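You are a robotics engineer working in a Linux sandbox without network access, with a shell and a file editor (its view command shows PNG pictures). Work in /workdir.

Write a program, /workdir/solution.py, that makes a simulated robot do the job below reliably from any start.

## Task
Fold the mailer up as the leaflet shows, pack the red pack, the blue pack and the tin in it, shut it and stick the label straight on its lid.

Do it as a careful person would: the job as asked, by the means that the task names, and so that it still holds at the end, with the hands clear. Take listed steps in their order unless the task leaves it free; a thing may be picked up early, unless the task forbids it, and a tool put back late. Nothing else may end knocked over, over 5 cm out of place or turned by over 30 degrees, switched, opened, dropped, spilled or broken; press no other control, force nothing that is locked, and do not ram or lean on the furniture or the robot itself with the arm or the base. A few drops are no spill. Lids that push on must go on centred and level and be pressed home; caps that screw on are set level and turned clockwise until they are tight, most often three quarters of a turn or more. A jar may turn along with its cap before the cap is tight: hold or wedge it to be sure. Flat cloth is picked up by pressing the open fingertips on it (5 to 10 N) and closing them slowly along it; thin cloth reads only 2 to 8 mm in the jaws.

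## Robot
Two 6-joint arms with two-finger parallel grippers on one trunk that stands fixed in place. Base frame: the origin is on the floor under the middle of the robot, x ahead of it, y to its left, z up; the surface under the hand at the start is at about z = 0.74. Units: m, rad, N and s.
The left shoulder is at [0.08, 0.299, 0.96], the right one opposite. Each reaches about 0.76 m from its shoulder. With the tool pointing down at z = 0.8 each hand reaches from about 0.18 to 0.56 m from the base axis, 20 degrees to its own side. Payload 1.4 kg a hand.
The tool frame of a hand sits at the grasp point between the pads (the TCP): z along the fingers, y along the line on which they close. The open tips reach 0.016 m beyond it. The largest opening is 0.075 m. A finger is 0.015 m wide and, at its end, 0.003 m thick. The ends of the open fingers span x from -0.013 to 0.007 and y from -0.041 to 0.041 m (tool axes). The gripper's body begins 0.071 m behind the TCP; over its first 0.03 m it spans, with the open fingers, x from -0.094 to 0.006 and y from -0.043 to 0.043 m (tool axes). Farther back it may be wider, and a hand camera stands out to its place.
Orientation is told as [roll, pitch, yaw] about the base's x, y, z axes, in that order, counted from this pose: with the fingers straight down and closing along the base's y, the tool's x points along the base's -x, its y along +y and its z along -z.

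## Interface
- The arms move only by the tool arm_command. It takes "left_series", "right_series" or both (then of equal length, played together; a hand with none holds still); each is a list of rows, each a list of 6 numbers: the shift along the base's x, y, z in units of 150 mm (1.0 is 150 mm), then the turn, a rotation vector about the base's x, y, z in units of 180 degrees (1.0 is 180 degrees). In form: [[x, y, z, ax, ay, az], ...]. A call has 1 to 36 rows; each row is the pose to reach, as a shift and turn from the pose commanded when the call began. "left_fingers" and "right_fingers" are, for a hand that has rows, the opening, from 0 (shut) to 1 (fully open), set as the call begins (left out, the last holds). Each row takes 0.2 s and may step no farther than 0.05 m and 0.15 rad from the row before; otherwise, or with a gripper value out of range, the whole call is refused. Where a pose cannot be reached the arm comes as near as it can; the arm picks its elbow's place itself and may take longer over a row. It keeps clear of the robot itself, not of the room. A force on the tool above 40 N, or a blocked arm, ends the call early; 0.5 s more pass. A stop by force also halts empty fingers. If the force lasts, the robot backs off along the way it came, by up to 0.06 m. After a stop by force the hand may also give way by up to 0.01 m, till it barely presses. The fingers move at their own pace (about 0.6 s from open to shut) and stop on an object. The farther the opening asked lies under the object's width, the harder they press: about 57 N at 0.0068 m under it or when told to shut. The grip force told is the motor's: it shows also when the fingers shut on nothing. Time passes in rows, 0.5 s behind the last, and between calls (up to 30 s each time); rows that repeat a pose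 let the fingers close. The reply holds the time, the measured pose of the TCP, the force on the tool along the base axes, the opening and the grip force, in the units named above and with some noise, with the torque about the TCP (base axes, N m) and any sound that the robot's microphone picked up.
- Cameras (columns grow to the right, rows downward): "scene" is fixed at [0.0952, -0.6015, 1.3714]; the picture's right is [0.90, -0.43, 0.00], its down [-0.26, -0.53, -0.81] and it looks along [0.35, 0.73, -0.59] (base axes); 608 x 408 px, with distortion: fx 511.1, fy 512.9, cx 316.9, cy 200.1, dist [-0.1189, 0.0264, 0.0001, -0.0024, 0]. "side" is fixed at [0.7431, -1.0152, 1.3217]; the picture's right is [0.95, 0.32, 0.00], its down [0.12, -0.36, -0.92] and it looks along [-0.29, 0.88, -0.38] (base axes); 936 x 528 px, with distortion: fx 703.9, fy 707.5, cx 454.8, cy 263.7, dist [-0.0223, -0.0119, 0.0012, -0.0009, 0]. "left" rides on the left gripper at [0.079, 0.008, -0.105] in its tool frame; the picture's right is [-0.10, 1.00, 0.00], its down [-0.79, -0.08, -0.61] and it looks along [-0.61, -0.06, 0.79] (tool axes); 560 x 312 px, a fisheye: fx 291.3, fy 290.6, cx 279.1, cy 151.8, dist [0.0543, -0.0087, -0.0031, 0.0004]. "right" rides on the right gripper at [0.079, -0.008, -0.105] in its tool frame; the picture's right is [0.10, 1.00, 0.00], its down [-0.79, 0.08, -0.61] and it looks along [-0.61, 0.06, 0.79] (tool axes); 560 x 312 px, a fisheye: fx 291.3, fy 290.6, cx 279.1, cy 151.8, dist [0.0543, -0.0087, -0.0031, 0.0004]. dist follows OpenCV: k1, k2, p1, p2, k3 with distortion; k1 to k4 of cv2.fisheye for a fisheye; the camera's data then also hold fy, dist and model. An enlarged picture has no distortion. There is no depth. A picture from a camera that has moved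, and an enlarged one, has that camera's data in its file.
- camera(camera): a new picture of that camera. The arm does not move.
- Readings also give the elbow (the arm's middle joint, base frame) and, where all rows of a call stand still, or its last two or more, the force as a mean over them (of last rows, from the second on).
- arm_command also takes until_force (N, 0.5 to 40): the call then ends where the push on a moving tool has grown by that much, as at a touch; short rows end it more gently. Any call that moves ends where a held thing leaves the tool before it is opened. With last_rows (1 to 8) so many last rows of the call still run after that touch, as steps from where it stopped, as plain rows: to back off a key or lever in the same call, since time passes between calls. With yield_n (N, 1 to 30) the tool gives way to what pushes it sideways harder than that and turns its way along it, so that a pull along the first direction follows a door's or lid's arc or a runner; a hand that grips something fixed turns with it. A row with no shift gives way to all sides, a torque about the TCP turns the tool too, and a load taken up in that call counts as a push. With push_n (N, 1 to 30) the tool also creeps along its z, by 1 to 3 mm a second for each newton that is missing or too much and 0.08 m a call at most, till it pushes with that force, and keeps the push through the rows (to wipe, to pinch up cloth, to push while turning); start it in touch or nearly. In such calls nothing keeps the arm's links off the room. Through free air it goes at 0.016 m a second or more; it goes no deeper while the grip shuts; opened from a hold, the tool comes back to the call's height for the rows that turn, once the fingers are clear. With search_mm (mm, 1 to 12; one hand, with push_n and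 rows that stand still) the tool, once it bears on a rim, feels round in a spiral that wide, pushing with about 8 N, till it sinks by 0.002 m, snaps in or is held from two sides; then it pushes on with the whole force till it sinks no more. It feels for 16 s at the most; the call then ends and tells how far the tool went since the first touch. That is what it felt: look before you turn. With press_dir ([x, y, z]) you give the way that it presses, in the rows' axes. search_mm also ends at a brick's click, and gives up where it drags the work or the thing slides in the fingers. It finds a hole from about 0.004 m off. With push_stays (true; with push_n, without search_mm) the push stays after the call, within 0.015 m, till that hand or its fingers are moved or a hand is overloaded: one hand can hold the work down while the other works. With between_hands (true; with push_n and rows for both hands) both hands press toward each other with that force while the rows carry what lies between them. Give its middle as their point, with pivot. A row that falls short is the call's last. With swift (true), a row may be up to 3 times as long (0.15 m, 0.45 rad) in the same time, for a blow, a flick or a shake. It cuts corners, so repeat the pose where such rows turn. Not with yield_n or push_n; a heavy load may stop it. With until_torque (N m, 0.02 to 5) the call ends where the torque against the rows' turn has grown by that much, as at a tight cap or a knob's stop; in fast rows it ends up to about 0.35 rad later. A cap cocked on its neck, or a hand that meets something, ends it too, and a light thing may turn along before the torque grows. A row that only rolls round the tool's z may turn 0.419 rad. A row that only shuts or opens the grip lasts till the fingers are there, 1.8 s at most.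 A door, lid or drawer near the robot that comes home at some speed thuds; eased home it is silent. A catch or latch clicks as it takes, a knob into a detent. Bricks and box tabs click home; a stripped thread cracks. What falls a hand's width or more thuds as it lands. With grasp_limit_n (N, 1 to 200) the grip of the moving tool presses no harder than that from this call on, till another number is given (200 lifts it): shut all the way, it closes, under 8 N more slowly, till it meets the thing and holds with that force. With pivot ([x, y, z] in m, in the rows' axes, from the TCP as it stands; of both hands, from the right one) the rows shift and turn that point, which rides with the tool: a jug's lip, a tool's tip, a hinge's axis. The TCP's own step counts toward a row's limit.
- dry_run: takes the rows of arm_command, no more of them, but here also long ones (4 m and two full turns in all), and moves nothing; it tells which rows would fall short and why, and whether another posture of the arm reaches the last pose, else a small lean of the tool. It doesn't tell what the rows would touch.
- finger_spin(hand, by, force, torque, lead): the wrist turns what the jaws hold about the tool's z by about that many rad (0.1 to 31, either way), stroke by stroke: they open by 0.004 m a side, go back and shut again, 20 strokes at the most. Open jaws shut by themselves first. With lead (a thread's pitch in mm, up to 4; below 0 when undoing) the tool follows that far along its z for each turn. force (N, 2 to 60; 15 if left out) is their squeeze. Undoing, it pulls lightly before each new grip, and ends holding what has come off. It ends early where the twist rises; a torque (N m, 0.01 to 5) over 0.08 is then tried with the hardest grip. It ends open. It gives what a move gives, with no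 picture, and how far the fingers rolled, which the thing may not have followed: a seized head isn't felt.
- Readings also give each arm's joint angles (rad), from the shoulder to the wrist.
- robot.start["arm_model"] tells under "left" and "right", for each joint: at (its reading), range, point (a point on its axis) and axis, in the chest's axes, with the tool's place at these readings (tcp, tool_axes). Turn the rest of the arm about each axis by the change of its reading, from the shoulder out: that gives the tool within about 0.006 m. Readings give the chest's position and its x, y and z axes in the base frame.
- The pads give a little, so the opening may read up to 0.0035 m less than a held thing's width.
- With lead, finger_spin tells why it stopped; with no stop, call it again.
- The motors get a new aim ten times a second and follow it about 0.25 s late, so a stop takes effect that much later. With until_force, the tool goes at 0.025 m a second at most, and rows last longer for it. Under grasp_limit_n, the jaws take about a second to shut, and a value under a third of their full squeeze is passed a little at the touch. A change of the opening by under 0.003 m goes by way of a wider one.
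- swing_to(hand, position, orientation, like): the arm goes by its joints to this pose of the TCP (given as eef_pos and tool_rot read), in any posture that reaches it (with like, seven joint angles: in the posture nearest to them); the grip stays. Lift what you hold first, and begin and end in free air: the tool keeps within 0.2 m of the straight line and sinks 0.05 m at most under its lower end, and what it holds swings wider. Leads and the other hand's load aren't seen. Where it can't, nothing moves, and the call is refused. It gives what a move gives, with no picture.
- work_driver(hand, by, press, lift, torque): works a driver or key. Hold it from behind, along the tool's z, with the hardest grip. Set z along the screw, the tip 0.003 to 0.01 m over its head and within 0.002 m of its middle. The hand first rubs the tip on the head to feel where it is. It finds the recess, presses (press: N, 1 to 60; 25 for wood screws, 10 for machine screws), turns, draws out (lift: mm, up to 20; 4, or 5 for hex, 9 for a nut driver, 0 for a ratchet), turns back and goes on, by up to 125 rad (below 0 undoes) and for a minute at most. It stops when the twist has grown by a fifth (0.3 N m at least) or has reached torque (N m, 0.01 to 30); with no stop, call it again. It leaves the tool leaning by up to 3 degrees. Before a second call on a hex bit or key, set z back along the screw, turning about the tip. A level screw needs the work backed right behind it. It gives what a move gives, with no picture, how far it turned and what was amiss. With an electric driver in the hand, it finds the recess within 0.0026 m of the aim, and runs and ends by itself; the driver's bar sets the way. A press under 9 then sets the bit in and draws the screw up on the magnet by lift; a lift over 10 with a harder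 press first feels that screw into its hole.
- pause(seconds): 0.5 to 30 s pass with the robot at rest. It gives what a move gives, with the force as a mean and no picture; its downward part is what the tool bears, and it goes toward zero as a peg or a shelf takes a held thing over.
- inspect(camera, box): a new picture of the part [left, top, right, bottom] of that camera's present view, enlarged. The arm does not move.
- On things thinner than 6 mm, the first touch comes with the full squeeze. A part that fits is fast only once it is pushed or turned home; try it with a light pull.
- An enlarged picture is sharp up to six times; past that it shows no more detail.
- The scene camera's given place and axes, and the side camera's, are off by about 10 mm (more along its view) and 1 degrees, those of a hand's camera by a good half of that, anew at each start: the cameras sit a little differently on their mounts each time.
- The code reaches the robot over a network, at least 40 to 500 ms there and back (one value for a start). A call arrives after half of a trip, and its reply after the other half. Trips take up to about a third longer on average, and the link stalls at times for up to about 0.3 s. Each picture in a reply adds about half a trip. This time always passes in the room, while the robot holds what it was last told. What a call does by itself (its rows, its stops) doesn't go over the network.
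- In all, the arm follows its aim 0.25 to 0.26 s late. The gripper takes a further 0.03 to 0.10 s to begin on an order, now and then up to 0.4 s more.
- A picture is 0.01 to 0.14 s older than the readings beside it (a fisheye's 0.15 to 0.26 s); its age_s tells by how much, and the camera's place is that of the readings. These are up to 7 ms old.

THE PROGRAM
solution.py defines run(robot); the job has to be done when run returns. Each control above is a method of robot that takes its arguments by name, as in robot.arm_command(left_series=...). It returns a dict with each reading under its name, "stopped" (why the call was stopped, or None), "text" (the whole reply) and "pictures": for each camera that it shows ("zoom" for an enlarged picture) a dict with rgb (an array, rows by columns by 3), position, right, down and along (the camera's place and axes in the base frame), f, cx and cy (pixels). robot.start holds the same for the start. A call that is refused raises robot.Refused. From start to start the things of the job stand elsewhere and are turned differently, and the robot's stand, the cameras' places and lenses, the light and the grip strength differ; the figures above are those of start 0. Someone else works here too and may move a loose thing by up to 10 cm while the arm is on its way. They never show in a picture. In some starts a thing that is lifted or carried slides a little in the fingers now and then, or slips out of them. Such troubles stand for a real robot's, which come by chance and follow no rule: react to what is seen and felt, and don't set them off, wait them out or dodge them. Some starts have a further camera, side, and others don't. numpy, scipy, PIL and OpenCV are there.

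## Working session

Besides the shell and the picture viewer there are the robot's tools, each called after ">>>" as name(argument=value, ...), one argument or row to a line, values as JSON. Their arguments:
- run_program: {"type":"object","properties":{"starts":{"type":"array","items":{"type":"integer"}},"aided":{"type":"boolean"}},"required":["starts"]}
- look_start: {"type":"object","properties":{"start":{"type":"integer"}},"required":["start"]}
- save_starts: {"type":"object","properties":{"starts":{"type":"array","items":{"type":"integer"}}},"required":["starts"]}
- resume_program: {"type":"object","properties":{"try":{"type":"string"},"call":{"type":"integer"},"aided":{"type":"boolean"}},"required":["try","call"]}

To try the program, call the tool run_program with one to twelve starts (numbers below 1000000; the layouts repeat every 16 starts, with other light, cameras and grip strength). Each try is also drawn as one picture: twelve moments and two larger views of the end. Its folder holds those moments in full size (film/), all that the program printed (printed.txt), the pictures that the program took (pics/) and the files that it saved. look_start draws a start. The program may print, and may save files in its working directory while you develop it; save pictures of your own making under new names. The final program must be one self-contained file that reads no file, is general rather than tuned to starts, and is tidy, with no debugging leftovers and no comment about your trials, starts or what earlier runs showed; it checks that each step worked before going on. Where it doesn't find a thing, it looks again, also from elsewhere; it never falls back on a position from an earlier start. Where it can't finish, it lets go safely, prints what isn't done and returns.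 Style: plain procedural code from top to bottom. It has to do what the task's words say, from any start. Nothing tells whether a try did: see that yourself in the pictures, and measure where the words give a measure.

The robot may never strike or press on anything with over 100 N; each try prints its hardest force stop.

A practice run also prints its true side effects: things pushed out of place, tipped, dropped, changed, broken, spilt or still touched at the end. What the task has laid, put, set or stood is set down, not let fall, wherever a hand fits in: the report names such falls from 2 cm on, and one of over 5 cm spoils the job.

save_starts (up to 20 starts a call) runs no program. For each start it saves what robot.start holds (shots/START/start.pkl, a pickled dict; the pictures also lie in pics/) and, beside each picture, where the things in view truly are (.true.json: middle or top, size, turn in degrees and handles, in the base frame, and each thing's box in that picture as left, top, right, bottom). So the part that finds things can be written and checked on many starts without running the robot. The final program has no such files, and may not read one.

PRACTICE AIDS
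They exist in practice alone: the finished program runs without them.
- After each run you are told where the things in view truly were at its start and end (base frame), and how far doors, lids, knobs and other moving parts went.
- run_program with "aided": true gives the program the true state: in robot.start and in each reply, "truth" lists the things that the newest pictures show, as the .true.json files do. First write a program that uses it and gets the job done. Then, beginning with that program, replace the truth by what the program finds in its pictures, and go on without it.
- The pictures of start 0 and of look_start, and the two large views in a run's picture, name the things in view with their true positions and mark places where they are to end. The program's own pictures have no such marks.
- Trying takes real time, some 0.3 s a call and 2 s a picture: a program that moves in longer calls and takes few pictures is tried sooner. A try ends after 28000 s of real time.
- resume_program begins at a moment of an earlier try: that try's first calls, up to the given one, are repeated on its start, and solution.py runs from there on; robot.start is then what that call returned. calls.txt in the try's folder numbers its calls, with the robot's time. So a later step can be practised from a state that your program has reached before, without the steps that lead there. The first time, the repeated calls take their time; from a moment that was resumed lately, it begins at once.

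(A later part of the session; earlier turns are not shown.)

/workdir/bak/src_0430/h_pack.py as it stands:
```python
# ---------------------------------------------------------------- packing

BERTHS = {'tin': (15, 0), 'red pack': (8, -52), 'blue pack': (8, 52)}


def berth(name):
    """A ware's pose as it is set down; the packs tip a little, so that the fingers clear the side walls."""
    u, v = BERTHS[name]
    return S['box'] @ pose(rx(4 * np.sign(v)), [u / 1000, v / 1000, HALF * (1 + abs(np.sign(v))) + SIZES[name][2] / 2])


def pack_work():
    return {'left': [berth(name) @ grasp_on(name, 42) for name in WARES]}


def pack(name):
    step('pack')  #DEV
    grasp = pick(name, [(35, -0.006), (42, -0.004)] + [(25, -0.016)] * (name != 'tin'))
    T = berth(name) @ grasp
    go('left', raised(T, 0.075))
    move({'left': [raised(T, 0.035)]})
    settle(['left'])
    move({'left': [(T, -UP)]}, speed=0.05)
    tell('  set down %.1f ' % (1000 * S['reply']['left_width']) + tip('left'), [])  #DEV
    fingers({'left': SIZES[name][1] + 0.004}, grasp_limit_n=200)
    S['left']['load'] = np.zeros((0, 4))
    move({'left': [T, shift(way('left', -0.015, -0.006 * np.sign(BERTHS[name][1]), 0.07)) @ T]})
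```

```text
truly, at the start (base frame, m): mailer middle [0.284, 0.048, 0.741], turned -107.0 degrees; red pack middle [0.525, 0.297, 0.751], turned -146.0 degrees; mailer inside top [0.288, 0.047, 0.743], turned -107.0 degrees; blue pack middle [0.39, 0.408, 0.751], turned -52.0 degrees; tin middle [0.271, 0.391, 0.75], turned 87.0 degrees; label middle [0.232, -0.31, 0.815], turned -75.0 degrees; mailer right outer wall middle [0.249, -0.072, 0.741], turned to -0.0 degrees (shut 90.0, open 0.0); mailer left inner wall middle [0.339, 0.229, 0.741], turned to 0.0 degrees (shut 90.0, open 0.0); mailer left wall top middle [0.33, 0.198, 0.741], turned to 0.0 degrees (shut 90.0, open 0.0); mailer back wall middle [0.367, 0.023, 0.741], turned to -0.0 degrees (shut 90.0, open 0.0); mailer right back ear middle [0.331, -0.089, 0.741], turned to 0.0 degrees (shut 90.0, open 0.0); mailer right wall top middle [0.239, -0.103, 0.741], turned to 0.0 degrees (shut 90.0, open 0.0); mailer left front ear middle [0.237, 0.184, 0.741], turned to -0.0 degrees (shut 90.0, open 0.0); mailer front wall middle [0.203, 0.072, 0.741], turned to 0.0 degrees (shut 90.0, open 0.0); mailer right front ear middle [0.17, -0.041, 0.741], turned to -0.0 degrees (shut 90.0, open 0.0); mailer left outer wall middle [0.32, 0.167, 0.741], turned to -0.0 degrees (shut 90.0, open 0.0)
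truly, at the end (base frame, m): mailer middle [0.407, 0.078, 0.741], turned -77.0 degrees; red pack middle [0.404, 0.129, 0.754], turned -167.0 degrees; mailer inside top [0.411, 0.079, 0.743], turned -77.0 degrees; blue pack middle [0.414, 0.078, 0.754], turned -172.0 degrees; tin middle [0.192, 0.427, 0.75], turned 87.0 degrees; label middle [0.232, -0.31, 0.815], turned -75.0 degrees; mailer right lid wing middle [0.49, -0.012, 0.855], turned to 1.3 degrees (shut 90.0, open 0.0); mailer left lid wing middle [0.444, 0.194, 0.855], turned to 0.0 degrees (shut 90.0, open 0.0); mailer right wall top middle [0.428, -0.013, 0.8], turned to 83.8 degrees (shut 90.0, open 0.0); mailer left wall top middle [0.387, 0.168, 0.8], turned to 82.5 degrees (shut 90.0, open 0.0); mailer tuck flap middle [0.47, 0.092, 0.935], turned to -0.0 degrees (shut 90.0, open 0.0); mailer right outer wall middle [0.428, -0.016, 0.771], turned to 89.5 degrees (shut 90.0, open 0.0); mailer left outer wall middle [0.386, 0.171, 0.771], turned to 89.5 degrees (shut 90.0, open 0.0); mailer right inner wall middle [0.427, -0.009, 0.772], turned to 95.5 degrees (shut 90.0, open 0.0); mailer left inner wall middle [0.388, 0.164, 0.772], turned to 96.7 degrees (shut 90.0, open 0.0); mailer right back ear middle [0.46, -0.005, 0.77], turned to 89.5 degrees (shut 90.0, open 0.0)
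truly, parts that move: mailer right outer wall turns from 90 (shut) to 0 (open) degrees: -0 at the start, -0 to 90.5 on the way, 89.5 at the end; mailer left inner wall turns from 90 (shut) to 0 (open) degrees: 0 at the start, -0.2 to 109.6 on the way, 96.7 at the end; mailer left wall top turns from 90 (shut) to 0 (open) degrees: 0 at the start, -1.4 to 98 on the way, 82.5 at the end; mailer back wall turns from 90 (shut) to 0 (open) degrees: -0 at the start, -0.3 to 144.8 on the way, 87.2 at the end; mailer right back ear turns from 90 (shut) to 0 (open) degrees: 0 at the start, -16.2 to 158.9 on the way, 89.5 at the end; mailer right wall top turns from 90 (shut) to 0 (open) degrees: 0 at the start, -0.1 to 97.9 on the way, 83.8 at the end; mailer left front ear turns from 90 (shut) to 0 (open) degrees: -0 at the start, -2.4 to 158.1 on the way, 89.5 at the end; mailer front wall turns from 90 (shut) to 0 (open) degrees: 0 at the start, -0.1 to 142.3 on the way, 90.6 at the end
                                                                                                                                                                                                                                                                                                                                                                                                                                                                                                                                                                                                                                                                                                                                                                                                                                                                                                                                                                                                                                                                                                                                                                                                                                                                                                                                                                                                                                                           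                                                                                                                                                                                                                                                                                                                                                                                                                                                                                                                                                                                                                                                                                                                                                                                                                                                                                                                                                                                                                                                                                                                                       .

start 41: the program ran to its end; ended at 899 s after 519 calls; force stops 0; side effects: none; picture: runs/091_start41/film.png
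truly, at the start (base frame, m): mailer middle [0.472, 0.045, 0.741], turned 138.0 degrees; red pack middle [0.471, 0.291, 0.751], turned -143.0 degrees; mailer inside top [0.469, 0.042, 0.743], turned 138.0 degrees; blue pack middle [0.687, 0.133, 0.751], turned 175.0 degrees; tin middle [0.612, 0.272, 0.75], turned -129.0 degrees; label middle [0.682, -0.321, 0.815], turned -52.0 degrees; mailer right lid wing middle [0.279, -0.011, 0.741], turned to 0.0 degrees (shut 90.0, open 0.0); mailer lid middle [0.359, -0.081, 0.741], turned to -0.0 degrees (shut 90.0, open 0.0); mailer tuck flap middle [0.305, -0.141, 0.741], turned to -0.0 degrees (shut 90.0, open 0.0); mailer right inner wall middle [0.331, 0.171, 0.741], turned to 0.0 degrees (shut 90.0, open 0.0); mailer right wall top middle [0.355, 0.15, 0.741], turned to 0.0 degrees (shut 90.0, open 0.0); mailer right back ear middle [0.328, 0.061, 0.741], turned to 0.0 degrees (shut 90.0, open 0.0); mailer right outer wall middle [0.379, 0.128, 0.741], turned to -0.0 degrees (shut 90.0, open 0.0); mailer back wall middle [0.415, -0.019, 0.741], turned to -0.0 degrees (shut 90.0, open 0.0); mailer right front ear middle [0.441, 0.186, 0.741], turned to -0.0 degrees (shut 90.0, open 0.0); mailer left lid wing middle [0.437, -0.153, 0.741], turned to 0.0 degrees (shut 90.0, open 0.0)
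truly, at the end (base frame, m): mailer middle [0.401, 0.019, 0.741], turned -75.0 degrees; red pack middle [0.402, 0.064, 0.754], turned -168.0 degrees; mailer inside top [0.405, 0.02, 0.743], turned -75.0 degrees; blue pack middle [0.41, 0.022, 0.754], turned -168.0 degrees; tin middle [0.415, -0.025, 0.753], turned 157.0 degrees; label middle [0.41, 0.012, 0.8], turned -73.0 degrees; mailer left wall top middle [0.378, 0.109, 0.8], turned to 85.5 degrees (shut 90.0, open 0.0); mailer left lid wing middle [0.38, 0.1, 0.777], turned to 91.9 degrees (shut 90.0, open 0.0); mailer left outer wall middle [0.377, 0.112, 0.771], turned to 89.5 degrees (shut 90.0, open 0.0); mailer left inner wall middle [0.379, 0.105, 0.772], turned to 93.8 degrees (shut 90.0, open 0.0); mailer left front ear middle [0.347, 0.1, 0.77], turned to 89.5 degrees (shut 90.0, open 0.0); mailer left back ear middle [0.408, 0.116, 0.769], turned to 89.5 degrees (shut 90.0, open 0.0); mailer lid middle [0.401, 0.019, 0.799], turned to 89.6 degrees (shut 90.0, open 0.0); mailer tuck flap middle [0.349, 0.005, 0.772], turned to 90.0 degrees (shut 90.0, open 0.0); mailer front wall middle [0.346, 0.005, 0.77], turned to 89.0 degrees (shut 90.0, open 0.0); mailer back wall middle [0.455, 0.033, 0.771], turned to 91.3 degrees (shut 90.0, open 0.0)
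truly, parts that move: mailer right lid wing turns from 90 (shut) to 0 (open) degrees: 0 at the start, 0 to 164.2 on the way, 91.8 at the end; mailer lid turns from 90 (shut) to 0 (open) degrees: -0 at the start, -3.3 to 91.1 on the way, 89.6 at the end; mailer tuck flap turns from 90 (shut) to 0 (open) degrees: -0 at the start, -0.8 to 138.7 on the way, 90 at the end; mailer right inner wall turns from 90 (shut) to 0 (open) degrees: 0 at the start, 0 to 109.5 on the way, 94.3 at the end; mailer right wall top turns from 90 (shut) to 0 (open) degrees: 0 at the start, -0.1 to 97.8 on the way, 85 at the end; mailer right back ear turns from 90 (shut) to 0 (open) degrees: 0 at the start, -15.4 to 155.7 on the way, 89.5 at the end; mailer right outer wall turns from 90 (shut) to 0 (open) degrees: -0 at the start, -0.2 to 90.5 on the way, 89.5 at the end; mailer back wall turns from 90 (shut) to 0 (open) degrees: -0 at the start, -0.4 to 144.5 on the way, 91.3 at the end
                                                                                                                                                                                                                                                                                                                                                                                                                                                                                                                                                                                                                                                                                                                                                                                                                                                                                                                                                                                                                                                                                                                                                                                                                                                                                                                                                                                                                                                                          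                                                                                                                                                                                                                                                                                                                                                                                                                                                                                                                                                                                                                                                                                                                                                                                                                                                                                                                                                                                                                                                                                                                        .

start 34: the program ran to its end; ended at 864 s after 469 calls; force stops 0; side effects: none; picture: runs/091_start34/film.png
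truly, at the start (base frame, m): mailer middle [0.295, 0.063, 0.741], turned -97.0 degrees; red pack middle [0.272, 0.331, 0.751], turned -143.0 degrees; mailer inside top [0.299, 0.062, 0.743], turned -97.0 degrees; blue pack middle [0.404, 0.329, 0.751], turned -86.0 degrees; tin middle [0.514, 0.273, 0.75], turned -173.0 degrees; label middle [0.527, -0.326, 0.815], turned -129.0 degrees; mailer right outer wall middle [0.279, -0.061, 0.741], turned to -0.0 degrees (shut 90.0, open 0.0); mailer right wall top middle [0.275, -0.093, 0.741], turned to 0.0 degrees (shut 90.0, open 0.0); mailer left inner wall middle [0.319, 0.25, 0.741], turned to 0.0 degrees (shut 90.0, open 0.0); mailer left wall top middle [0.315, 0.219, 0.741], turned to 0.0 degrees (shut 90.0, open 0.0); mailer right inner wall middle [0.271, -0.125, 0.741], turned to 0.0 degrees (shut 90.0, open 0.0); mailer right front ear middle [0.197, -0.043, 0.741], turned to -0.0 degrees (shut 90.0, open 0.0); mailer right back ear middle [0.364, -0.064, 0.741], turned to 0.0 degrees (shut 90.0, open 0.0); mailer left outer wall middle [0.311, 0.187, 0.741], turned to -0.0 degrees (shut 90.0, open 0.0); mailer left back ear middle [0.394, 0.168, 0.741], turned to 0.0 degrees (shut 90.0, open 0.0); mailer left front ear middle [0.227, 0.19, 0.741], turned to -0.0 degrees (shut 90.0, open 0.0)
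truly, at the end (base frame, m): mailer middle [0.401, 0.006, 0.741], turned -77.0 degrees; red pack middle [0.4, 0.055, 0.754], turned -172.0 degrees; mailer inside top [0.405, 0.007, 0.743], turned -77.0 degrees; blue pack middle [0.41, 0.01, 0.754], turned -170.0 degrees; tin middle [0.415, -0.036, 0.753], turned 110.0 degrees; label middle [0.409, -0.01, 0.799], turned -77.0 degrees; mailer left wall top middle [0.38, 0.096, 0.8], turned to 83.3 degrees (shut 90.0, open 0.0); mailer left outer wall middle [0.379, 0.099, 0.771], turned to 89.6 degrees (shut 90.0, open 0.0); mailer left lid wing middle [0.382, 0.087, 0.776], turned to 93.7 degrees (shut 90.0, open 0.0); mailer left inner wall middle [0.381, 0.092, 0.772], turned to 96.0 degrees (shut 90.0, open 0.0); mailer left front ear middle [0.349, 0.089, 0.77], turned to 89.5 degrees (shut 90.0, open 0.0); mailer left back ear middle [0.41, 0.103, 0.769], turned to 89.5 degrees (shut 90.0, open 0.0); mailer lid middle [0.402, 0.006, 0.797], turned to 91.1 degrees (shut 90.0, open 0.0); mailer front wall middle [0.346, -0.007, 0.77], turned to 89.0 degrees (shut 90.0, open 0.0); mailer tuck flap middle [0.349, -0.007, 0.769], turned to 88.5 degrees (shut 90.0, open 0.0); mailer back wall middle [0.456, 0.019, 0.771], turned to 91.3 degrees (shut 90.0, open 0.0)
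truly, parts that move: mailer right outer wall turns from 90 (shut) to 0 (open) degrees: -0 at the start, -0 to 90.5 on the way, 89.6 at the end; mailer right wall top turns from 90 (shut) to 0 (open) degrees: 0 at the start, -0.1 to 96 on the way, 83.7 at the end; mailer left inner wall turns from 90 (shut) to 0 (open) degrees: 0 at the start, 0 to 109.1 on the way, 96 at the end; mailer left wall top turns from 90 (shut) to 0 (open) degrees: 0 at the start, -1.8 to 98 on the way, 83.3 at the end; mailer right inner wall turns from 90 (shut) to 0 (open) degrees: 0 at the start, 0 to 104.9 on the way, 95.6 at the end; mailer right front ear turns from 90 (shut) to 0 (open) degrees: -0 at the start, -16.4 to 161 on the way, 89.5 at the end; mailer right back ear turns from 90 (shut) to 0 (open) degrees: 0 at the start, -20.2 to 148.3 on the way, 89.5 at the end; mailer left outer wall turns from 90 (shut) to 0 (open) degrees: -0 at the start, -4.5 to 90.5 on the way, 89.6 at the end
                                                                                                                                                                                                                                                                                                                                                                                                                                                                                                                                                                                                                                                                                                                                                                                                                                                                                                                                                                                                                                                                                                                                                                                                                                                                                                                                                                                                                                                          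                                                                                                                                                                                                                                                                                                                                                                                                                                                                                                                                                                                                                                                                                                                                                                                                                                                                                                                                                                                                                                                                                                                                        .
```

```bash
cd /workdir; sort -k2 -n tmp/mem.txt | tail -n 1; awk '{s+=$4}END{print "load",s/NR}' tmp/mem.txt; for s in 39 43 65 53 42 32 28 35 41 34; do echo "== $s $(grep MARK runs/091_start$s/printed.txt | tail -n 1)"; grep -h "Trouble\|Not done\|askew\|its limit\|feeder \|on lid" runs/091_start$s/printed.txt | cut -c1-110; done; for s in 65 42; do echo "=== $s"; sed -n '/close_side_left/,/MARK pack_all/p' runs/091_start$s/printed.txt | sed 's/array//g; s/box d.*//' | cut -c1-190; done; echo "=== 35"; sed -n '/close_side_left/,/Trouble/p' runs/091_start35/printed.txt | sed 's/array//g; s/box d.*//' | cut -c1-190 | head -20
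```

```text
10:32:23 2249 1734 1.07
load 0.494969
== 39 MARK press_label call 553 t=964.9 real=2091
Trouble: the right hand missed the card
Trouble: the right hand missed the card
   feeder 1.0 0.0 95.56093
   on lid [-9.47 -3.21  3.  ] 59.535236
== 43 MARK press_label call 544 t=1052.7 real=2193
Trouble: the left hand missed the card
Trouble: the right hand cannot reach [0.4  0.14 0.77]
   [call 295] {'stopped': 'stopped in row 6 (right hand): the force on the tool passed its limit at 40 N (the 
   feeder 1.0 0.0 81.71484
   on lid [ 0.77 -1.19  1.  ] 66.193474
== 65 MARK press_label call 529 t=963.1 real=2085
Trouble: the left hand missed the card
   feeder 1.0 0.0 89.58201
   on lid [-1.11  4.33 -0.  ] 64.86257
== 53 MARK press_label call 476 t=845.6 real=1785
Trouble: the right hand cannot reach [ 0.54 -0.1   0.86]
Trouble: the right hand cannot reach [ 0.54 -0.1   0.86]
   feeder 1.0 0.0 94.49589
   on lid [-7.38 -2.55  0.  ] 60.076157
== 42 MARK press_label call 431 t=801.9 real=1828
   feeder 1.0 0.0 83.37535
   on lid [ 1.16 -4.32  2.  ] 57.208122
== 32 MARK press_label call 498 t=885.2 real=1828
   [call 451] {'stopped': 'stopped in row 2 (right hand): the force on the tool passed its limit at 40 N (the 
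Trouble: stopped in row 2 (right hand): the force on the tool passed its limit at 40 N (the readings are from 
   feeder 1.0 0.0 96.9943
   on lid [-6.98 -3.51  0.  ] 63.044888
== 28 MARK press_label call 436 t=951.9 real=1922
   feeder 1.0 0.0 77.82762
   on lid [-5.44  3.23 -0.  ] 58.823772
== 35 MARK back_off call 387 t=730.2 real=1480
Trouble: the left hand fell short of [0.2  0.42 0.77]
Trouble: the left hand fell short of [0.21 0.42 0.77]
Trouble: the left hand fell short of [0.21 0.42 0.77]
Trouble: the left hand fell short of [0.2  0.42 0.77]
Not done: pack the wares, fold the left wing, fold the right wing, shut the lid, stick the label on, press the
== 41 MARK press_label call 519 t=899.0 real=1856
   feeder 1.0 0.0 82.73743
   on lid [4.73 5.97 5.  ] 63.341434
== 34 MARK press_label call 469 t=864.0 real=1844
Trouble: the right hand missed the card
Trouble: the left hand missed the card
   feeder 1.0 0.0 84.0578
   on lid [ 2.05 -4.56  1.  ] 64.1551
=== 65
MARK close_side_left call 311 t=590.1 real=1314
   seen red pack [0.2 1.8 0.1]
  set down 41.6 l at [ 2.8 43.8 16.8] aim [ 2. 44. 16.] F [ 1. -1.  0.] 
   packed [('red pack', ([ 6., 48., 13.]), 0, 0), ('blue pack', ([135., 102.,  10.]), -6, 0), ('tin', ([180., 308.,   9.]), 47, 0)]
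   roomiest pack left -4
   roomiest aside left -4
   seen blue pack [ 0.3 -1.4  0.5]
   aside blue pack [0.44 0.35]
  set down 41.6 l at [ 63.5 319.6   8.8] aim [ 67. 319.   9.] F [-0.  0.  2.] 
   seen blue pack [ 3.1 -1.  -0.1]
  set down 41.6 l at [ 9.4 -2.5 29.8] aim [ 2.  7. 12.] F [-5.  2. 11.] 
   packed [('red pack', ([33., 21., 13.]), -18, 0), ('blue pack', ([ 15., -10.,  26.]), -18, 52), ('tin', ([180., 308.,   9.]), 47, 0)]
   seen tin [-0.5  0.2  1. ]
  set down 48.6 l at [  1.9 -44.4  17.5] aim [  3. -44.  16.] F [-0.  0.  1.] 
   packed [('red pack', ([29., 24., 13.]), -15, 0), ('blue pack', ([13., -7., 23.]), -13, 90), ('tin', ([  1., -44.,  12.]), -37, 0)]
OBS 400 pack err [0.9 2.6 0.3] 0.94 back=88/87
   packed [('red pack', ([13., 53., 13.]), 2, 0), ('blue pack', ([ 7., 19., 23.]), 4, 90), ('tin', ([  6., -20.,  12.]), -20, 0)]
   reach tin 43.0
   reach red pack 82.0
  gathered l at [ 7.8 74.1 21.4] aim [ 9. 73. 20.] F [-1.  2.  1.] 
   packed [('red pack', ([13., 48., 13.]), 4, 0), ('blue pack', ([ 7., 15., 23.]), 4, 90), ('tin', ([  6., -22.,  12.]), -20, 0)]
OBS 411 gather err [ 1.6  1.  -0.1] 0.94 back=87/87
   reach tin 44.0
   reach red pack 78.0
MARK pack_all call 411 t=737.7 real=1617
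=== 42
MARK close_side_left call 225 t=429.7 real=1019
   seen red pack [-3.8 -0.8  3.1]
   roomiest pack left -1
   seen red pack [-2.9 -0.4  0.9]
  set down 41.6 l at [-7.4 43.3 14.7] aim [-8. 45. 15.] F [-1.  1.  2.] 
   packed [('red pack', ([11., 45., 13.]), -2, 0), ('blue pack', ([148., 291.,  10.]), 63, 0), ('tin', ([251., 238.,   9.]), -8, 0)]
   seen blue pack [-2.3  2.4  0.4]
  set down 41.6 l at [ 0.1 -7.6 12.4] aim [ 2. -7. 12.] F [ 0. -1.  0.] 
   packed [('red pack', ([11., 34., 23.]), -12, 90), ('blue pack', ([ 8., -8., 13.]), -3, 0), ('tin', ([251., 238.,   9.]), -8, 0)]
   seen tin [-4.5  3.4 -0.4]
  set down 48.4 l at [  1.6 -44.3  17.6] aim [  2. -43.  16.] F [-1.  1.  4.] 
   packed [('red pack', ([11., 34., 23.]), -12, 90), ('blue pack', ([ 8., -4., 13.]), -5, 0), ('tin', ([ -0., -51.,  12.]), -86, 0)]
OBS 287 pack err [2.1 2.9 0. ] 0.96 back=89/87
   packed [('red pack', ([11., 58., 23.]), -11, 90), ('blue pack', ([ 8., 20., 13.]), -4, 0), ('tin', ([  0., -28.,  12.]), -85, 0)]
   reach tin 48.0
   reach red pack 89.0
  gathered l at [10.7 82.3 36.5] aim [ 9. 74. 20.] F [-2.  3.  8.] 
   packed [('red pack', ([11., 58., 23.]), -11, 90), ('blue pack', ([ 8., 20., 13.]), -4, 0), ('tin', ([  0., -28.,  12.]), -85, 0)]
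OBS 299 gather err [2.3 2.5 0.1] 0.96 back=89/88
   reach tin 44.0
   reach red pack 89.0
  gathered l at [ 8.5 83.5 34. ] aim [ 9. 74. 20.] F [-2.  5.  7.] 
   packed [('red pack', ([11., 56., 23.]), -9, 90), ('blue pack', ([ 9., 20., 13.]), -4, 0), ('tin', ([  0., -26.,  12.]), -85, 0)]
OBS 311 gather err [2.7 3.1 0.2] 0.96 back=89/88
MARK pack_all call 311 t=580.5 real=1292
=== 35
MARK close_side_left call 236 t=467.6 real=1055
   seen red pack [ 1.1 -0.8 -0.6]
  set down 43.5 l at [ 2.  45.9 21.6] aim [ 2. 44. 16.] F [-1. -0.  6.] 
   packed [('red pack', ([ 9., 47., 13.]), 4, 0), ('blue pack', ([ 56., 325.,  10.]), -64, 0), ('tin', ([-63., 335.,   9.]), 75, 0)]
   seen blue pack [ 1.2 -1.7 -0.2]
   roomiest pack left -1
   seen blue pack [-0.4 -1.4 -0. ]
  set down 43.4 l at [-7.2 -3.9 18. ] aim [-8. -3. 12.] F [-1.  1.  4.] 
   packed [('red pack', ([ 7., 50., 13.]), 1, 0), ('blue pack', ([ 6., -2., 13.]), -4, 0), ('tin', ([-63., 335.,   9.]), 75, 0)]
   roomiest pack left -6
   seen tin [-0.1 -4.2  0.7]
   seen tin [-0.1 -3.2  0.7]
   roomiest aside left -14
   [call 294] {'left hand out of reach, approached as far as the arm can': "row 3 (row 3: the arm would meet the robot's body; short by 0.007 m and 0.017 rad)"}
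   seen tin [-0.9 -2.1  0.7]
   [call 299] {'left hand out of reach, approached as far as the arm can': "row 1 (row 1: the arm would meet the robot's body; short by 0.015 m and 0.017 rad)"}
   [call 301] {'left hand out of reach, approached as far as the arm can': "row 1 (row 1: the arm would meet the robot's body; short by 0.013 m and 0.017 rad)"}
   [call 303] {'left hand out of reach, approached as far as the arm can': "row 1 (row 1: the arm would meet the robot's body; short by 0.012 m and 0.0 rad)"}
   [call 305] {'left hand out of reach, approached as far as the arm can': "row 2 (row 2: the arm would meet the robot's body; short by 0.004 m and 0.0 rad)"}
Trouble: the left hand fell short of [0.2  0.42 0.77]
```

```bash
cd /workdir && for s in 39 43 65 34; do echo "=== $s"; grep -h "plan \(back\|front\)\|  hold \|engaged\|pried\|pinch \(back\|front\|take\)\|Trouble\|   at " runs/091_start$s/printed.txt | sed 's/ z74[0-9] tilt 0//' | cut -c1-170 | awk '/pinch take/{n++} n<2' ; done; for s in 53 32; do echo "=== $s"; grep -B4 -A3 -m1 "Trouble" runs/091_start$s/printed.txt | cut -c1-190; done
```

```text
=== 39
   plan back plan left -6 [38 13  5] [ 34  12 -24] [36 17  0] [44 12  6]
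  hold r at [-21.6 -73.2   2.4] aim [-20. -75.   4.] F [ 1. -4. 18.] box d(6 2 1.3) {}
  engaged 0.8 l at [ 78.2 141.5   0.8] aim [ 78. 146.   1.] F [-1.  8.  2.] box d(7 1 -0.1) {}
  pried box d(10 0 -2.0) {'back ear L': 16}
   pinch back first 2.0
   pinch back second 0.0
Trouble: the right hand missed the card
   at back second call 148 l at [ 47. 123.  37.] aim [ 53. 111.  46.] F [-0.  4.  1.] r at [  72.6 -131.4   31.4] aim [  72. -123.   41.] F [ 1. -5.  1.]
   plan back plan left 16 [35  5  4] [38 15  6] [38 15  6] [44 12  6]
  hold r at [-23.  -73.6   2.5] aim [-20. -75.   4.] F [ 2. -4. 19.] box d(8 1 1.1) {}
   pinch back first 2.0
   pinch back second 2.0
   plan front plan right 5 [44 13  3] [40  7  6] [40  7  6] [40  7  6]
  hold l at [-21.7  74.6   4.6] aim [-20.  75.   4.] F [-1.  6. 20.] box d(5 2 0.8) {}
  engaged -0.2 r at [ -85.6 -143.7    0.9] aim [ -78. -147.   -1.] F [ 1. -7.  1.] box d(3 -0 -0.2) {}
  pried box d(1 -1 -2.0) {'front ear L': 1, 'back ear L': -3, 'top L': 1, 'inner L': 1, 'back': 84}
   pinch front first 0.0
Trouble: the right hand missed the card
   at front first call 233 l at [-21.1  75.1   4.6] aim [-20.  75.   4.] F [-0.  2. 17.] r at [ -84.1 -110.5   18.4] aim [ -85. -111.   19.] F [-1. -1.  0.]
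   plan front plan right 5 [43 12  0] [40  7  6] [40  7  6] [40  7  6]
  hold l at [-22.1  74.8   4.2] aim [-20.  75.   4.] F [-2.  5. 16.] box d(6 2 0.8) {}
  engaged -0.2 r at [ -87.7 -142.9    0.7] aim [ -78. -147.   -1.] F [-0. -6.  1.] box d(3 1 -1.1) {}
  pried box d(2 1 -1.4) {'back ear L': -3, 'top L': 1, 'inner L': 1, 'front ear R': 12, 'back': 83}
   pinch front first 2.0
   pinch front second 2.0
   pinch take 2.0
=== 43
   plan back plan left 4 [37 12 10] [41 12  0] [43 15 12] [43 10  6]
  hold r at [-21.4 -72.2   4.1] aim [-20. -75.   4.] F [ 1. -4. 17.] box d(4 1 0.3) {}
  engaged -0.4 l at [ 81.6 140.7  -0. ] aim [ 78. 146.  -1.] F [1. 8. 1.] box d(6 -0 -0.9) {}
  pried box d(7 -1 -1.6) {'back ear L': 15}
   pinch back first 2.1
   pinch back second 2.1
   plan front plan left -9 [43 10  5] [45 12 24] [43 20  6] [43 20 12]
  hold r at [-20.9 -72.5   2.8] aim [-20. -75.   3.] F [ 1. -5. 17.] box d(5 0 1.1) {}
  engaged -0.1 l at [-79.3 143.2   0.2] aim [-78. 146.  -0.] F [-0.  9.  5.] box d(5 0 0.7) {}
  pried box d(2 2 2.7) {'front ear L': 10, 'top L': 1, 'inner L': 1, 'front ear R': 1, 'back': 84}
   pinch front first 0.0
Trouble: the left hand missed the card
   at front first call 175 l at [-89.  112.7  17.3] aim [-85. 111.  19.] F [1. 1. 0.] r at [-19.9 -76.7   2.4] aim [-21. -75.   3.] F [ 0. -3. 15.]
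   plan front plan left -9 [43  9  9] [45 12 24] [43 20  6] [43 20 12]
  hold r at [-20.4 -71.2   2.4] aim [-20. -75.   3.] F [-2. -6. 18.] box d(4 1 0.5) {}
  engaged -0.0 l at [-81.  144.5   0.1] aim [-78. 146.  -0.] F [-1.  8.  3.] box d(4 1 0.8) {}
  pried box d(3 1 1.4) {'front ear L': 20, 'top L': 1, 'inner L': 1, 'front ear R': 1, 'back': 82}
   pinch front first 2.1
   pinch front second 2.1
   pinch take 2.3
Trouble: the right hand cannot reach [0.4  0.14 0.77]
   at side roll call 255 l at [-59.7  44.8  24.3] aim [-60.  42.  27.] F [ 2.  5. 11.] r at [ -8.4 -87.2  34. ] aim [-10. -93.  25.] F [3. 3. 2.]
=== 65
   plan back plan left -4 [32  7  1] [ 29   7 -12] [33  5  6] [ 35   5 -24]
  hold r at [-21.8 -75.8   4.6] aim [-20. -75.   4.] F [-1. -5. 19.] box d(5 3 0.9) {}
  engaged 1.0 l at [ 79.3 143.4   2. ] aim [ 78. 146.   1.] F [0. 8. 0.] box d(5 3 0.5) {}
  pried box d(5 3 0.2) {'back ear L': 15}
   pinch back first 2.1
   pinch back second 2.1
   plan front plan left 8 [ 34   4 -24] [35  0  6] [35  5  0] [35  5  0]
  hold r at [ 18.9 -72.5   6.6] aim [ 20. -75.   5.] F [ 0. -3. 17.] box d(3 6 1.5) {}
  engaged 1.2 l at [-78.3 145.3   1.7] aim [-78. 146.   1.] F [-1. 10.  7.] box d(3 6 1.5) {}
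  pried box d(-1 4 4.6) {'back': 85, 'front ear L': 1, 'top L': 1, 'inner L': 1, 'front ear R': 1, 'back ear R': -4}
   pinch front first 0.0
Trouble: the left hand missed the card
   at front first call 162 l at [-87.2 110.9  18.2] aim [-85. 111.  19.] F [ 1.  1. -1.] r at [ 19.1 -74.8   5.3] aim [ 20. -76.   5.] F [-1. -1. 18.]
   plan front plan left 6 [ 34   5 -20] [35  0  6] [35  5  0] [35  5  0]
  hold r at [-21.6 -73.6   6.2] aim [-20. -75.   5.] F [-0. -3. 18.] box d(3 5 1.2) {}
  engaged 1.4 l at [-77.5 144.5   1.4] aim [-78. 146.   0.] F [ 2. 10.  5.] box d(4 5 1.0) {}
  pried box d(3 5 1.3) {'front ear L': 14, 'top L': 1, 'inner L': 1, 'front ear R': 1, 'back ear R': -4, 'back': 83}
   pinch front first 2.1
   pinch front second 2.1
   pinch take 2.1
=== 34
   plan back plan right 15 [32  5  2] [33 -3 12] [ 35 -10   0] [ 37 -10 -12]
  hold l at [-22.1  75.6   6.2] aim [-20.  75.   4.] F [-0.  6. 20.] box d(12 5 0.8) {}
  engaged 0.4 r at [  69.1 -112.2    7.9] aim [  77. -147.   -0.] F [-2.  0.  1.] box d(12 5 0.9) {}
  pried box d(12 4 0.9) {}
   pinch back first 0.0
Trouble: the right hand missed the card
   at back first call 84 l at [-21.6  75.8   5.8] aim [-20.  75.   4.] F [-2.  2. 20.] r at [  85.9 -110.3   18.3] aim [  85. -111.   19.] F [-1. -1.  0.]
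   plan back plan right 15 [32  5  3] [33 -3 12] [ 35 -10   0] [ 37 -10 -12]
  hold l at [-23.7  75.7   5.9] aim [-20.  75.   4.] F [-1.  6. 19.] box d(10 4 0.8) {}
  engaged 0.1 r at [  76.5 -142.9    1. ] aim [  77. -147.   -0.] F [ 1. -9.  1.] box d(11 4 0.8) {}
  pried box d(11 5 1.4) {'back ear R': 15}
   pinch back first 2.0
   pinch back second 2.2
   plan front plan left 16 [ 37 -10 -10] [35  0  6] [33  2  0] [33  2  0]
  hold r at [-22.2 -73.9   3.7] aim [-20. -75.   3.] F [ 1. -6. 18.] box d(13 10 1.1) {}
  engaged 0.9 l at [-86.8 147.    1.1] aim [-78. 146.   1.] F [-2.  9.  1.] box d(9 12 2.5) {}
  pried box d(7 12 3.9) {'back ear R': -2, 'top R': 1, 'inner R': 1, 'back': 85}
   pinch front first 0.0
Trouble: the left hand missed the card
   at front first call 152 l at [-84.8 110.9  17.8] aim [-85. 111.  19.] F [-1.  0.  1.] r at [-23.  -74.7   3.2] aim [-21. -75.   3.] F [ 1. -1. 16.]
   plan front plan left 15 [37 -9 -7] [35  0  6] [33  2  0] [33  2  0]
  hold r at [-22.  -73.8   3.2] aim [-21. -75.   3.] F [-0. -7. 20.] box d(12 8 1.2) {}
  engaged 0.8 l at [-85.7 145.7   1.5] aim [-78. 146.   0.] F [0. 8. 0.] box d(9 9 2.6) {}
  pried box d(8 9 3.3) {'front ear L': 15, 'back ear R': -2, 'top R': 1, 'inner R': 1, 'back': 84}
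   pinch front first 2.0
   pinch front second 2.2
   pinch take 2.2
=== 53
OBS 345 wing hold err [ 0.8 -0.4  0.6] 0.96 back=89/89 wingL=90/93
   plan wing hold left 4 [43  2  7] [39  0 18]
   pinch take 2.0
OBS 354 take err [ 2.  -0.3  0.3] 0.96 back=89/88 wingL=90/93
Trouble: the right hand cannot reach [ 0.54 -0.1   0.86]
   at wing call 354 l at [-58.1  44.7  25.9] aim [-59.  44.  27.] F [ 1. -0. 13.] r at [   5.6 -161.2  197.3] aim [   7. -160.  198.] F [-3. -1. -1.]
    box d(4 6 0.7) z742 tilt 0 {'front': 90, 'back': 88, 'front ear L': 90, 'back ear L': 90, 'outer L': 90, 'top L': 84, 'inner L': 95, 'wing L': 93, 'wing R': 1}
OBS 362 wing err [2.1 0.5 0.8] 0.97 back=89/89 wingL=90/93 wingR=0/1
=== 32
   label contrast 101.8564
   seen label [ 0.5 -0.2  0.8]
   roomiest label right -2
   [call 451] {'stopped': 'stopped in row 2 (right hand): the force on the tool passed its limit at 40 N (the readings are from after the stop); the commanded pose is now the measured one'}
Trouble: stopped in row 2 (right hand): the force on the tool passed its limit at 40 N (the readings are from after the stop); the commanded pose is now the measured one
   at label call 451 l at [-11.9 314.4 221.2] aim [-12. 314. 221.] F [ 0.  0. -1.] r at [  20.6 -293.9   93.1] aim [  21. -294.   93.] F [ 1. -0.  0.]
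    box d(-1 -2 0.9) z741 tilt 0 {'top L': 84, 'front ear R': 90, 'back ear R': 90, 'outer R': 90, 'top R': 94, 'inner R': 86, 'wing R': 93, 'back': 91, 'front': 89}
OBS 462 label err [-1.   1.4  0.4] 0.98 back=92/-178 wingL=93/93 wingR=92/93 lid=90/nan tuck=90/nan
```

```bash
cd /workdir && cat src/i_shut.py; sed -n '/MARK fold_wing_right/,/MARK shut_lid/p' runs/091_start41/printed.txt | tail -n 6 | cut -c1-200
```

```text
# ---------------------------------------------------------------- shutting the lid

def wing_path(hand, start=0):
    """One finger of the open hand folds a wing over, so that the other comes to lie behind the lid."""
    wing, marks = 'wing ' + letter(hand), [start - 18, start + 25, 115, 138]
    path = [against(hand, wing, {wing: a, 'back': np.interp(a, marks, [min(S['angles']['back'], 91), 92.5, 92, 91]),
                                 'lid': np.interp(a, marks, [0, 7, 2, -2])}, (166, 123),
                    (np.interp(a, [0, 100], [70, 90]), np.interp(a, [0, 138], [-5, 0]), 42),
                    np.interp(a, marks, [0, 3.8 if start < 20 else 1.5, 2.2, 2.5]))
            for a in np.linspace(marks[0], marks[-1], 8)]
    path = [(T @ shift([0, -0.03 * side_of(hand), 0]), force) for T, force in path]
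    return [shift(way(hand, 0, 0.03, 0)) @ path[0][0]] + path


def squeeze_wing(hand):
    """Fold a wing and squeeze it flat on the lid, from where it springs back to square."""
    step('wing')  #DEV
    wing = 'wing ' + letter(hand)
    path = wing_path(hand, min(S['angles'].setdefault(wing, 0), 75))
    go(hand, path[0], 0.058)
    move({hand: path[1:]}, speed=0.07, spin=0.8)
    S[hand]['opening'] = 0.0115
    move({hand: [at(hand, 52, 59, 108, 90, 0, 42)]}, speed=0.02, wait=16)
    tell('  wing %.1f ' % (S['reply'][hand + '_width'] * 1000) + tip(hand), ['back', 'lid', wing])  #DEV
    S[hand]['opening'] = 0.075
    move({hand: [aimed(hand), at(hand, 32, 62, 108, 90, 0, 42), at(hand, 32, 115, 125, 90, 0, 42)]})
    S['angles'][wing] = 92


def fold_wing(hand):
    step('wing hold')  #DEV
    wing = 'wing ' + letter(hand)
    work = {'left': [front_grip('left')]} if hand == 'left' else lid_work()
    work[hand] += wing_path(hand)[::2] + [at(hand, 32, 62, 108, 90, 0, 42)]
    bring(other(hand), work)
    press_down(other(hand), 12)
    observe()
    for least in (88, 85, 80):
        if S['angles'].get(wing, 0) < least:
            squeeze_wing(hand)
            observe()
    if S['angles'][wing] < 75:
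        raise Trouble(f'the {hand} wing sprang back')


def tuck_grip(angle, lid=4, back=91):
    return gripping('right', 'tuck', {'tuck': angle, 'lid': lid, 'back': back}, (252, 48), 62, -1)


def astride(lid, tuck, opening, force=0, drag=0):
    """The left hand's jaws astride the corner between the lid and the tuck flap, with the front finger on the flap.

    Its force aims at the foot of the back wall, so that it bends only the flap; the drag turns the lid."""
    angles = {'back': 91, 'lid': lid, 'tuck': tuck}
    flap, R = panel_frames(S['box'], angles)['tuck'], S['box'][:3, :3] @ ry(16 - lid)
    T = touching(pose(R @ rx(-28) @ rz(-90) @ DOWN, app(flap, [0.258, -0.008, -HALF])), flap[:3, 2])
    toward = unit(app(S['box'], [0.0565, -0.008, 0]) - T[:3, 3])
    return shift((opening / 2 + 0.001) * R[:, 0]) @ T, force * toward - drag * R[:, 0]


def on_lid(lid, back, force=0):
    """The rear finger of the open left hand on the lid."""
    T, force = against('left', 'lid', {'back': 91, 'lid': lid}, (202, -8), (-90, back, 28), force)
    return T @ shift([0, -S['left']['opening'] / 2 * np.sign(T[:3, 1] @ S['box'][:3, 0]), 0]), force


def on_side_wall():
    return touching(at('right', 5, 93, 59.5, -20, -12, 38), -UP)


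def lid_work():
    grip = roomiest('right', label_grips(), peel_path)
    return {'left': [drawn_back(astride(1, 75, 0.052)[0], 0.022), astride(72, 124, 0.032)],
            'right': [drawn_back(tuck_grip(0), 0.035), tuck_grip(78), drawn_back(tuck_grip(78), 0.05), on_side_wall(),
                      *laying_path(grip)[::3]]}


def land_on_tuck(lid, force):
    tuck = S['angles']['tuck']
    go('left', drawn_back(astride(lid, tuck, 0.052)[0], 0.022), 0.052)
    settle(['left'])
    move({'left': [astride(lid, tuck, 0.052), astride(lid, tuck + 3, 0.052, force)]}, speed=0.04)
    tell('  landed ' + tip('left'), ['back', 'lid', 'tuck'])  #DEV


def pin_side():
    T = on_side_wall()
    go('right', raised(T, 0.008), 0)
    settle(['right'])
    move({'right': [raised(T, -0.001), (T, -15 * UP)]}, speed=0.03)
    tell('  pin ' + tip('right') + tip('left'), ['back', 'lid', 'tuck'])  #DEV


def tuck_in(lid, force):
    """Bend the tuck flap sharply, lead it down inside the front wall, and press the lid home."""
    steer({'left': [astride(lid, tuck, 0.052, force) for tuck in (92, 107, 120)]}, 3)
    S['left']['opening'] = 0.032
    steer({'left': [astride(lid + 3, 124, 0.032, 1.5, 1.5)]
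           + [astride(a, 124, 0.032, 2, 3.3) for a in (20, 35, 50, 62, 72) if a > lid + 8]})
    S['left']['opening'] = 0.036
    move({'left': [on_lid(73, -5, 1.5)]}, speed=0.05)
    tell('  off ' + tip('left'), ['back', 'lid', 'tuck'])  #DEV
    S['left']['opening'] = 0.046
    move({'left': [on_lid(90, -5, 3), on_lid(90, -5, 6)]}, speed=0.04, wait=15)
    tell('  pressed ' + tip('left'))  #DEV
    S['shut'] = lag('left')[2] < 0.008
    S['angles'].update(dict(back=90, lid=90, tuck=90) if S['shut'] else dict(lid=55, tuck=75))
    let_go('right', 0.04)
    let_go('left', 0.07)


def lid_angle():
    return min(S['angles']['back'] + S['angles'].get('lid', 0) - 91, 90 if S['shut'] else 72)


def shut_lid():
    """The right hand creases the tuck flap and hands it over to the left, then pins the mailer while that shuts it."""
    step('crease')  #DEV
    if lid_angle() < 20:
        tuck = S['angles'].get('tuck', 0)
        if not S['holder']:
            bring('left', lid_work())
            press_down('left', 12)
        take('right', tuck_grip(tuck, S['angles'].get('lid', 0), S['angles']['back']))
        S['angles'].update(back=90, lid=6, tuck=75)
        move({'right': [tuck_grip(max(tuck, 40)), (tuck_grip(80), -UP)]}, spin=0.8)
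        leave_front()
        observe(['left'])
        mark('creased')  #DEV
        step('tuck')  #DEV
        land_on_tuck(max(lid_angle(), 1), 3.2)
        release('right', 0.016, 0.05)
        pin_side()
        tuck_in(4, 4)
    elif lid_angle() < 82:
        step('retuck')  #DEV
        pin_side()
        land_on_tuck(lid_angle(), 0.5)
        tuck_in(min(lid_angle(), 45), 2.5)
    observe()
    if lid_angle() < 82:
        raise Trouble('the lid is not shut')
  steer l at [-33.   -6.   85.1] aim [-31.  -8.  85.] F [2. 1. 2.] box d(-13 -4 1.4) z741 tilt 0 {'lid': 61, 'tuck': 134, 'back': 91}
  steer l at [-36.7  -6.3  69.2] aim [-35.  -8.  70.] F [-0.  1.  4.] box d(-13 -4 1.4) z741 tilt 0 {'lid': 73, 'tuck': 133, 'back': 91}
  off l at [-42.9  -7.1  85.7] aim [-46.  -9.  85.] F [-1.  3.  2.] box d(-13 -4 1.4) z741 tilt 0 {'lid': 69, 'tuck': 103, 'back': 91}
  pressed l at [-49.7  -9.5  57.3] aim [-55.  -9.  59.] F [0. 1. 8.] box d(-13 -4 1.4) z741 tilt 0 {'front': 89, 'lid': 91, 'tuck': 88, 'wing L': 92, 'front ear R': 90, 'back ear R': 90, 'outer R': 90
OBS 485 tuck err [ 2.1  1.1 -0.5] 0.98 back=92/91 wingL=94/92 wingR=92/92 lid=90/nan tuck=90/nan
MARK shut_lid call 485 t=827.0 real=1740
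```

```bash
cd /workdir && ls src && wc -l src/* && cat build && cat src/h_pack.py
```

```text
a_core.py
b_card.py
c_calib.py
d_shapes.py
d_sight.py
e_tools.py
e_wares.py
e_xplan.py
f_fold.py
g_sides.py
h_pack.py
i_shut.py
j_label.py
k_main.py
   432 src/a_core.py
   146 src/b_card.py
   163 src/c_calib.py
    72 src/d_shapes.py
   247 src/d_sight.py
   234 src/e_tools.py
    88 src/e_wares.py
   123 src/e_xplan.py
   207 src/f_fold.py
   215 src/g_sides.py
    92 src/h_pack.py
   142 src/i_shut.py
   113 src/j_label.py
    58 src/k_main.py
  2332 total
#!/usr/bin/env python3
import glob,re
s='\n\n'.join(open(f).read().strip('\n')+'\n' for f in sorted(glob.glob('/workdir/src/[a-z]_*.py')))
s=''.join(l for l in s.splitlines(True) if '#DEV' not in l)
open('/workdir/solution.py','w').write(re.sub(r'\n{4,}','\n\n\n',s));compile(s,'solution.py','exec');print(len(s.splitlines()),'lines')
# ---------------------------------------------------------------- packing

BERTHS = {'red pack': (rx(10), 8, 45, 44), 'blue pack': (np.eye(3), 8, -12, -3), 'tin': (ry(-10) @ rz(-90), 3, -55, -44)}


def berth(name):
    """A ware's pose as it is lowered, and as it is set down beside the last; it tips so that the hand clears the card."""
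    R, u, *places = BERTHS[name]
    return np.array([S['box'] @ pose(R, [u / 1000, v / 1000, HALF + np.abs(R[2]) @ SIZES[name] / 2]) for v in places])


def pack_work():
    return {'left': [berth(name)[0] @ grasp_on(name, *PACK_STYLES[name][1]) for name in WARES] + [gather_path(s)[2] for s in (1, -1)]}


def is_inside(place):
    return place is not None and (np.abs(app(inv(S['box']), place[:3, 3])[:2]) < [0.055, 0.087]).all()


def pack(name):
    step('pack')  #DEV
    poses = berth(name) @ pick(name, PACK_STYLES[name])
    go('left', shift(way('left', -0.018, 0, 0.076)) @ poses[0])
    for aside in (0, -0.005, 0.01, -0.015, 0.02):
        lowered, T = poses = shift(way('left', 0, aside, 0)) @ poses
        move({'left': [raised(lowered, 0.03)]})
        settle(['left'])
        move({'left': [raised(lowered, 0.004)]}, speed=0.05)
        if lag('left')[2] < 0.007:
            break
    move({'left': [raised(T, 0.004)]}, speed=0.03)
    settle(['left'], 0.002, 1)
    set_down(name, T, berth(name)[1], 0.004)
    del S['things'][name]
    S['packed'].add(name)
    move({'left': [T, shift(way('left', -0.013, 0.07 * BERTHS[name][0][1, 2], 0.07)) @ T]})
    judge_packed()  #DEV


def gather_path(s):
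    """The shut fingers reach down between a side wall and a ware, and push the ware clear of the wing's way."""
    return [(at('left', 9, s * v, w, 0, -40, -20 * s), way('left', 0, -s * force, 0))
            for v, w, force in ((70, 65, 0), (84, 32, 0), (85, 20, 0), (73, 20, 0.6), (73, 20, 0.6), (79, 24, 0), (70, 65, 0))]


def gather(s):
    step('gather')  #DEV
    path = gather_path(s)
    park('right')
    go('left', path[0][0], 0)
    move({'left': path[1:2]})
    settle(['left'], 0.002, 1)
    move({'left': path[2:5]}, speed=0.03)
    tell('  gathered ' + tip('left'), []);judge_packed()  #DEV
    move({'left': path[5:]})


def reach_of(name, picture):
    """How far toward a side wall a packed ware's top is seen to reach."""
    grid = level_grid((-0.05, -0.09), (0.055, 0.09), 0.001, HALF + SIZES[name][2])
    shown = np.uint8(mosaic([picture], app(S['box'], grid), lambda rgb: tint(name, rgb)) > 0.5)
    return np.abs(grid[..., 1] * cv2.morphologyEx(shown, cv2.MORPH_OPEN, np.ones((4, 4)))).max()


def pack_all():
    if not has_room(pack_work()):
        bring('right', pack_work())
        leave_front()
        observe()
    for name in set(WARES) & set(S['things']):
        if is_inside(S['things'][name][0]):
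            del S['things'][name]
            S['packed'].add(name)
    park('right')
    for name in BERTHS:
        if name not in S['packed']:
            pack(name)
    pictures = observe()
    judge_packed()  #DEV
    for name in WARES:
        place = spot_ware(name, pictures, 0.15)
        place = place if is_inside(place) else search('left', name, lambda views: spot_ware(name, views, 0.15))
        if not is_inside(place):
            S['packed'].remove(name)
            set_ware(name, place)
    if len(S['packed']) < len(WARES):
        raise Trouble('not all wares are seen in the mailer')
    for name, s, far_camera in 2 * [('tin', -1, 0), ('red pack', 1, 1)]:
        print('   reach', name, round(1000 * reach_of(name, pictures[far_camera]), 1))  #DEV
        if reach_of(name, pictures[far_camera]) > 0.079:
            gather(s)
            pictures = observe()
```

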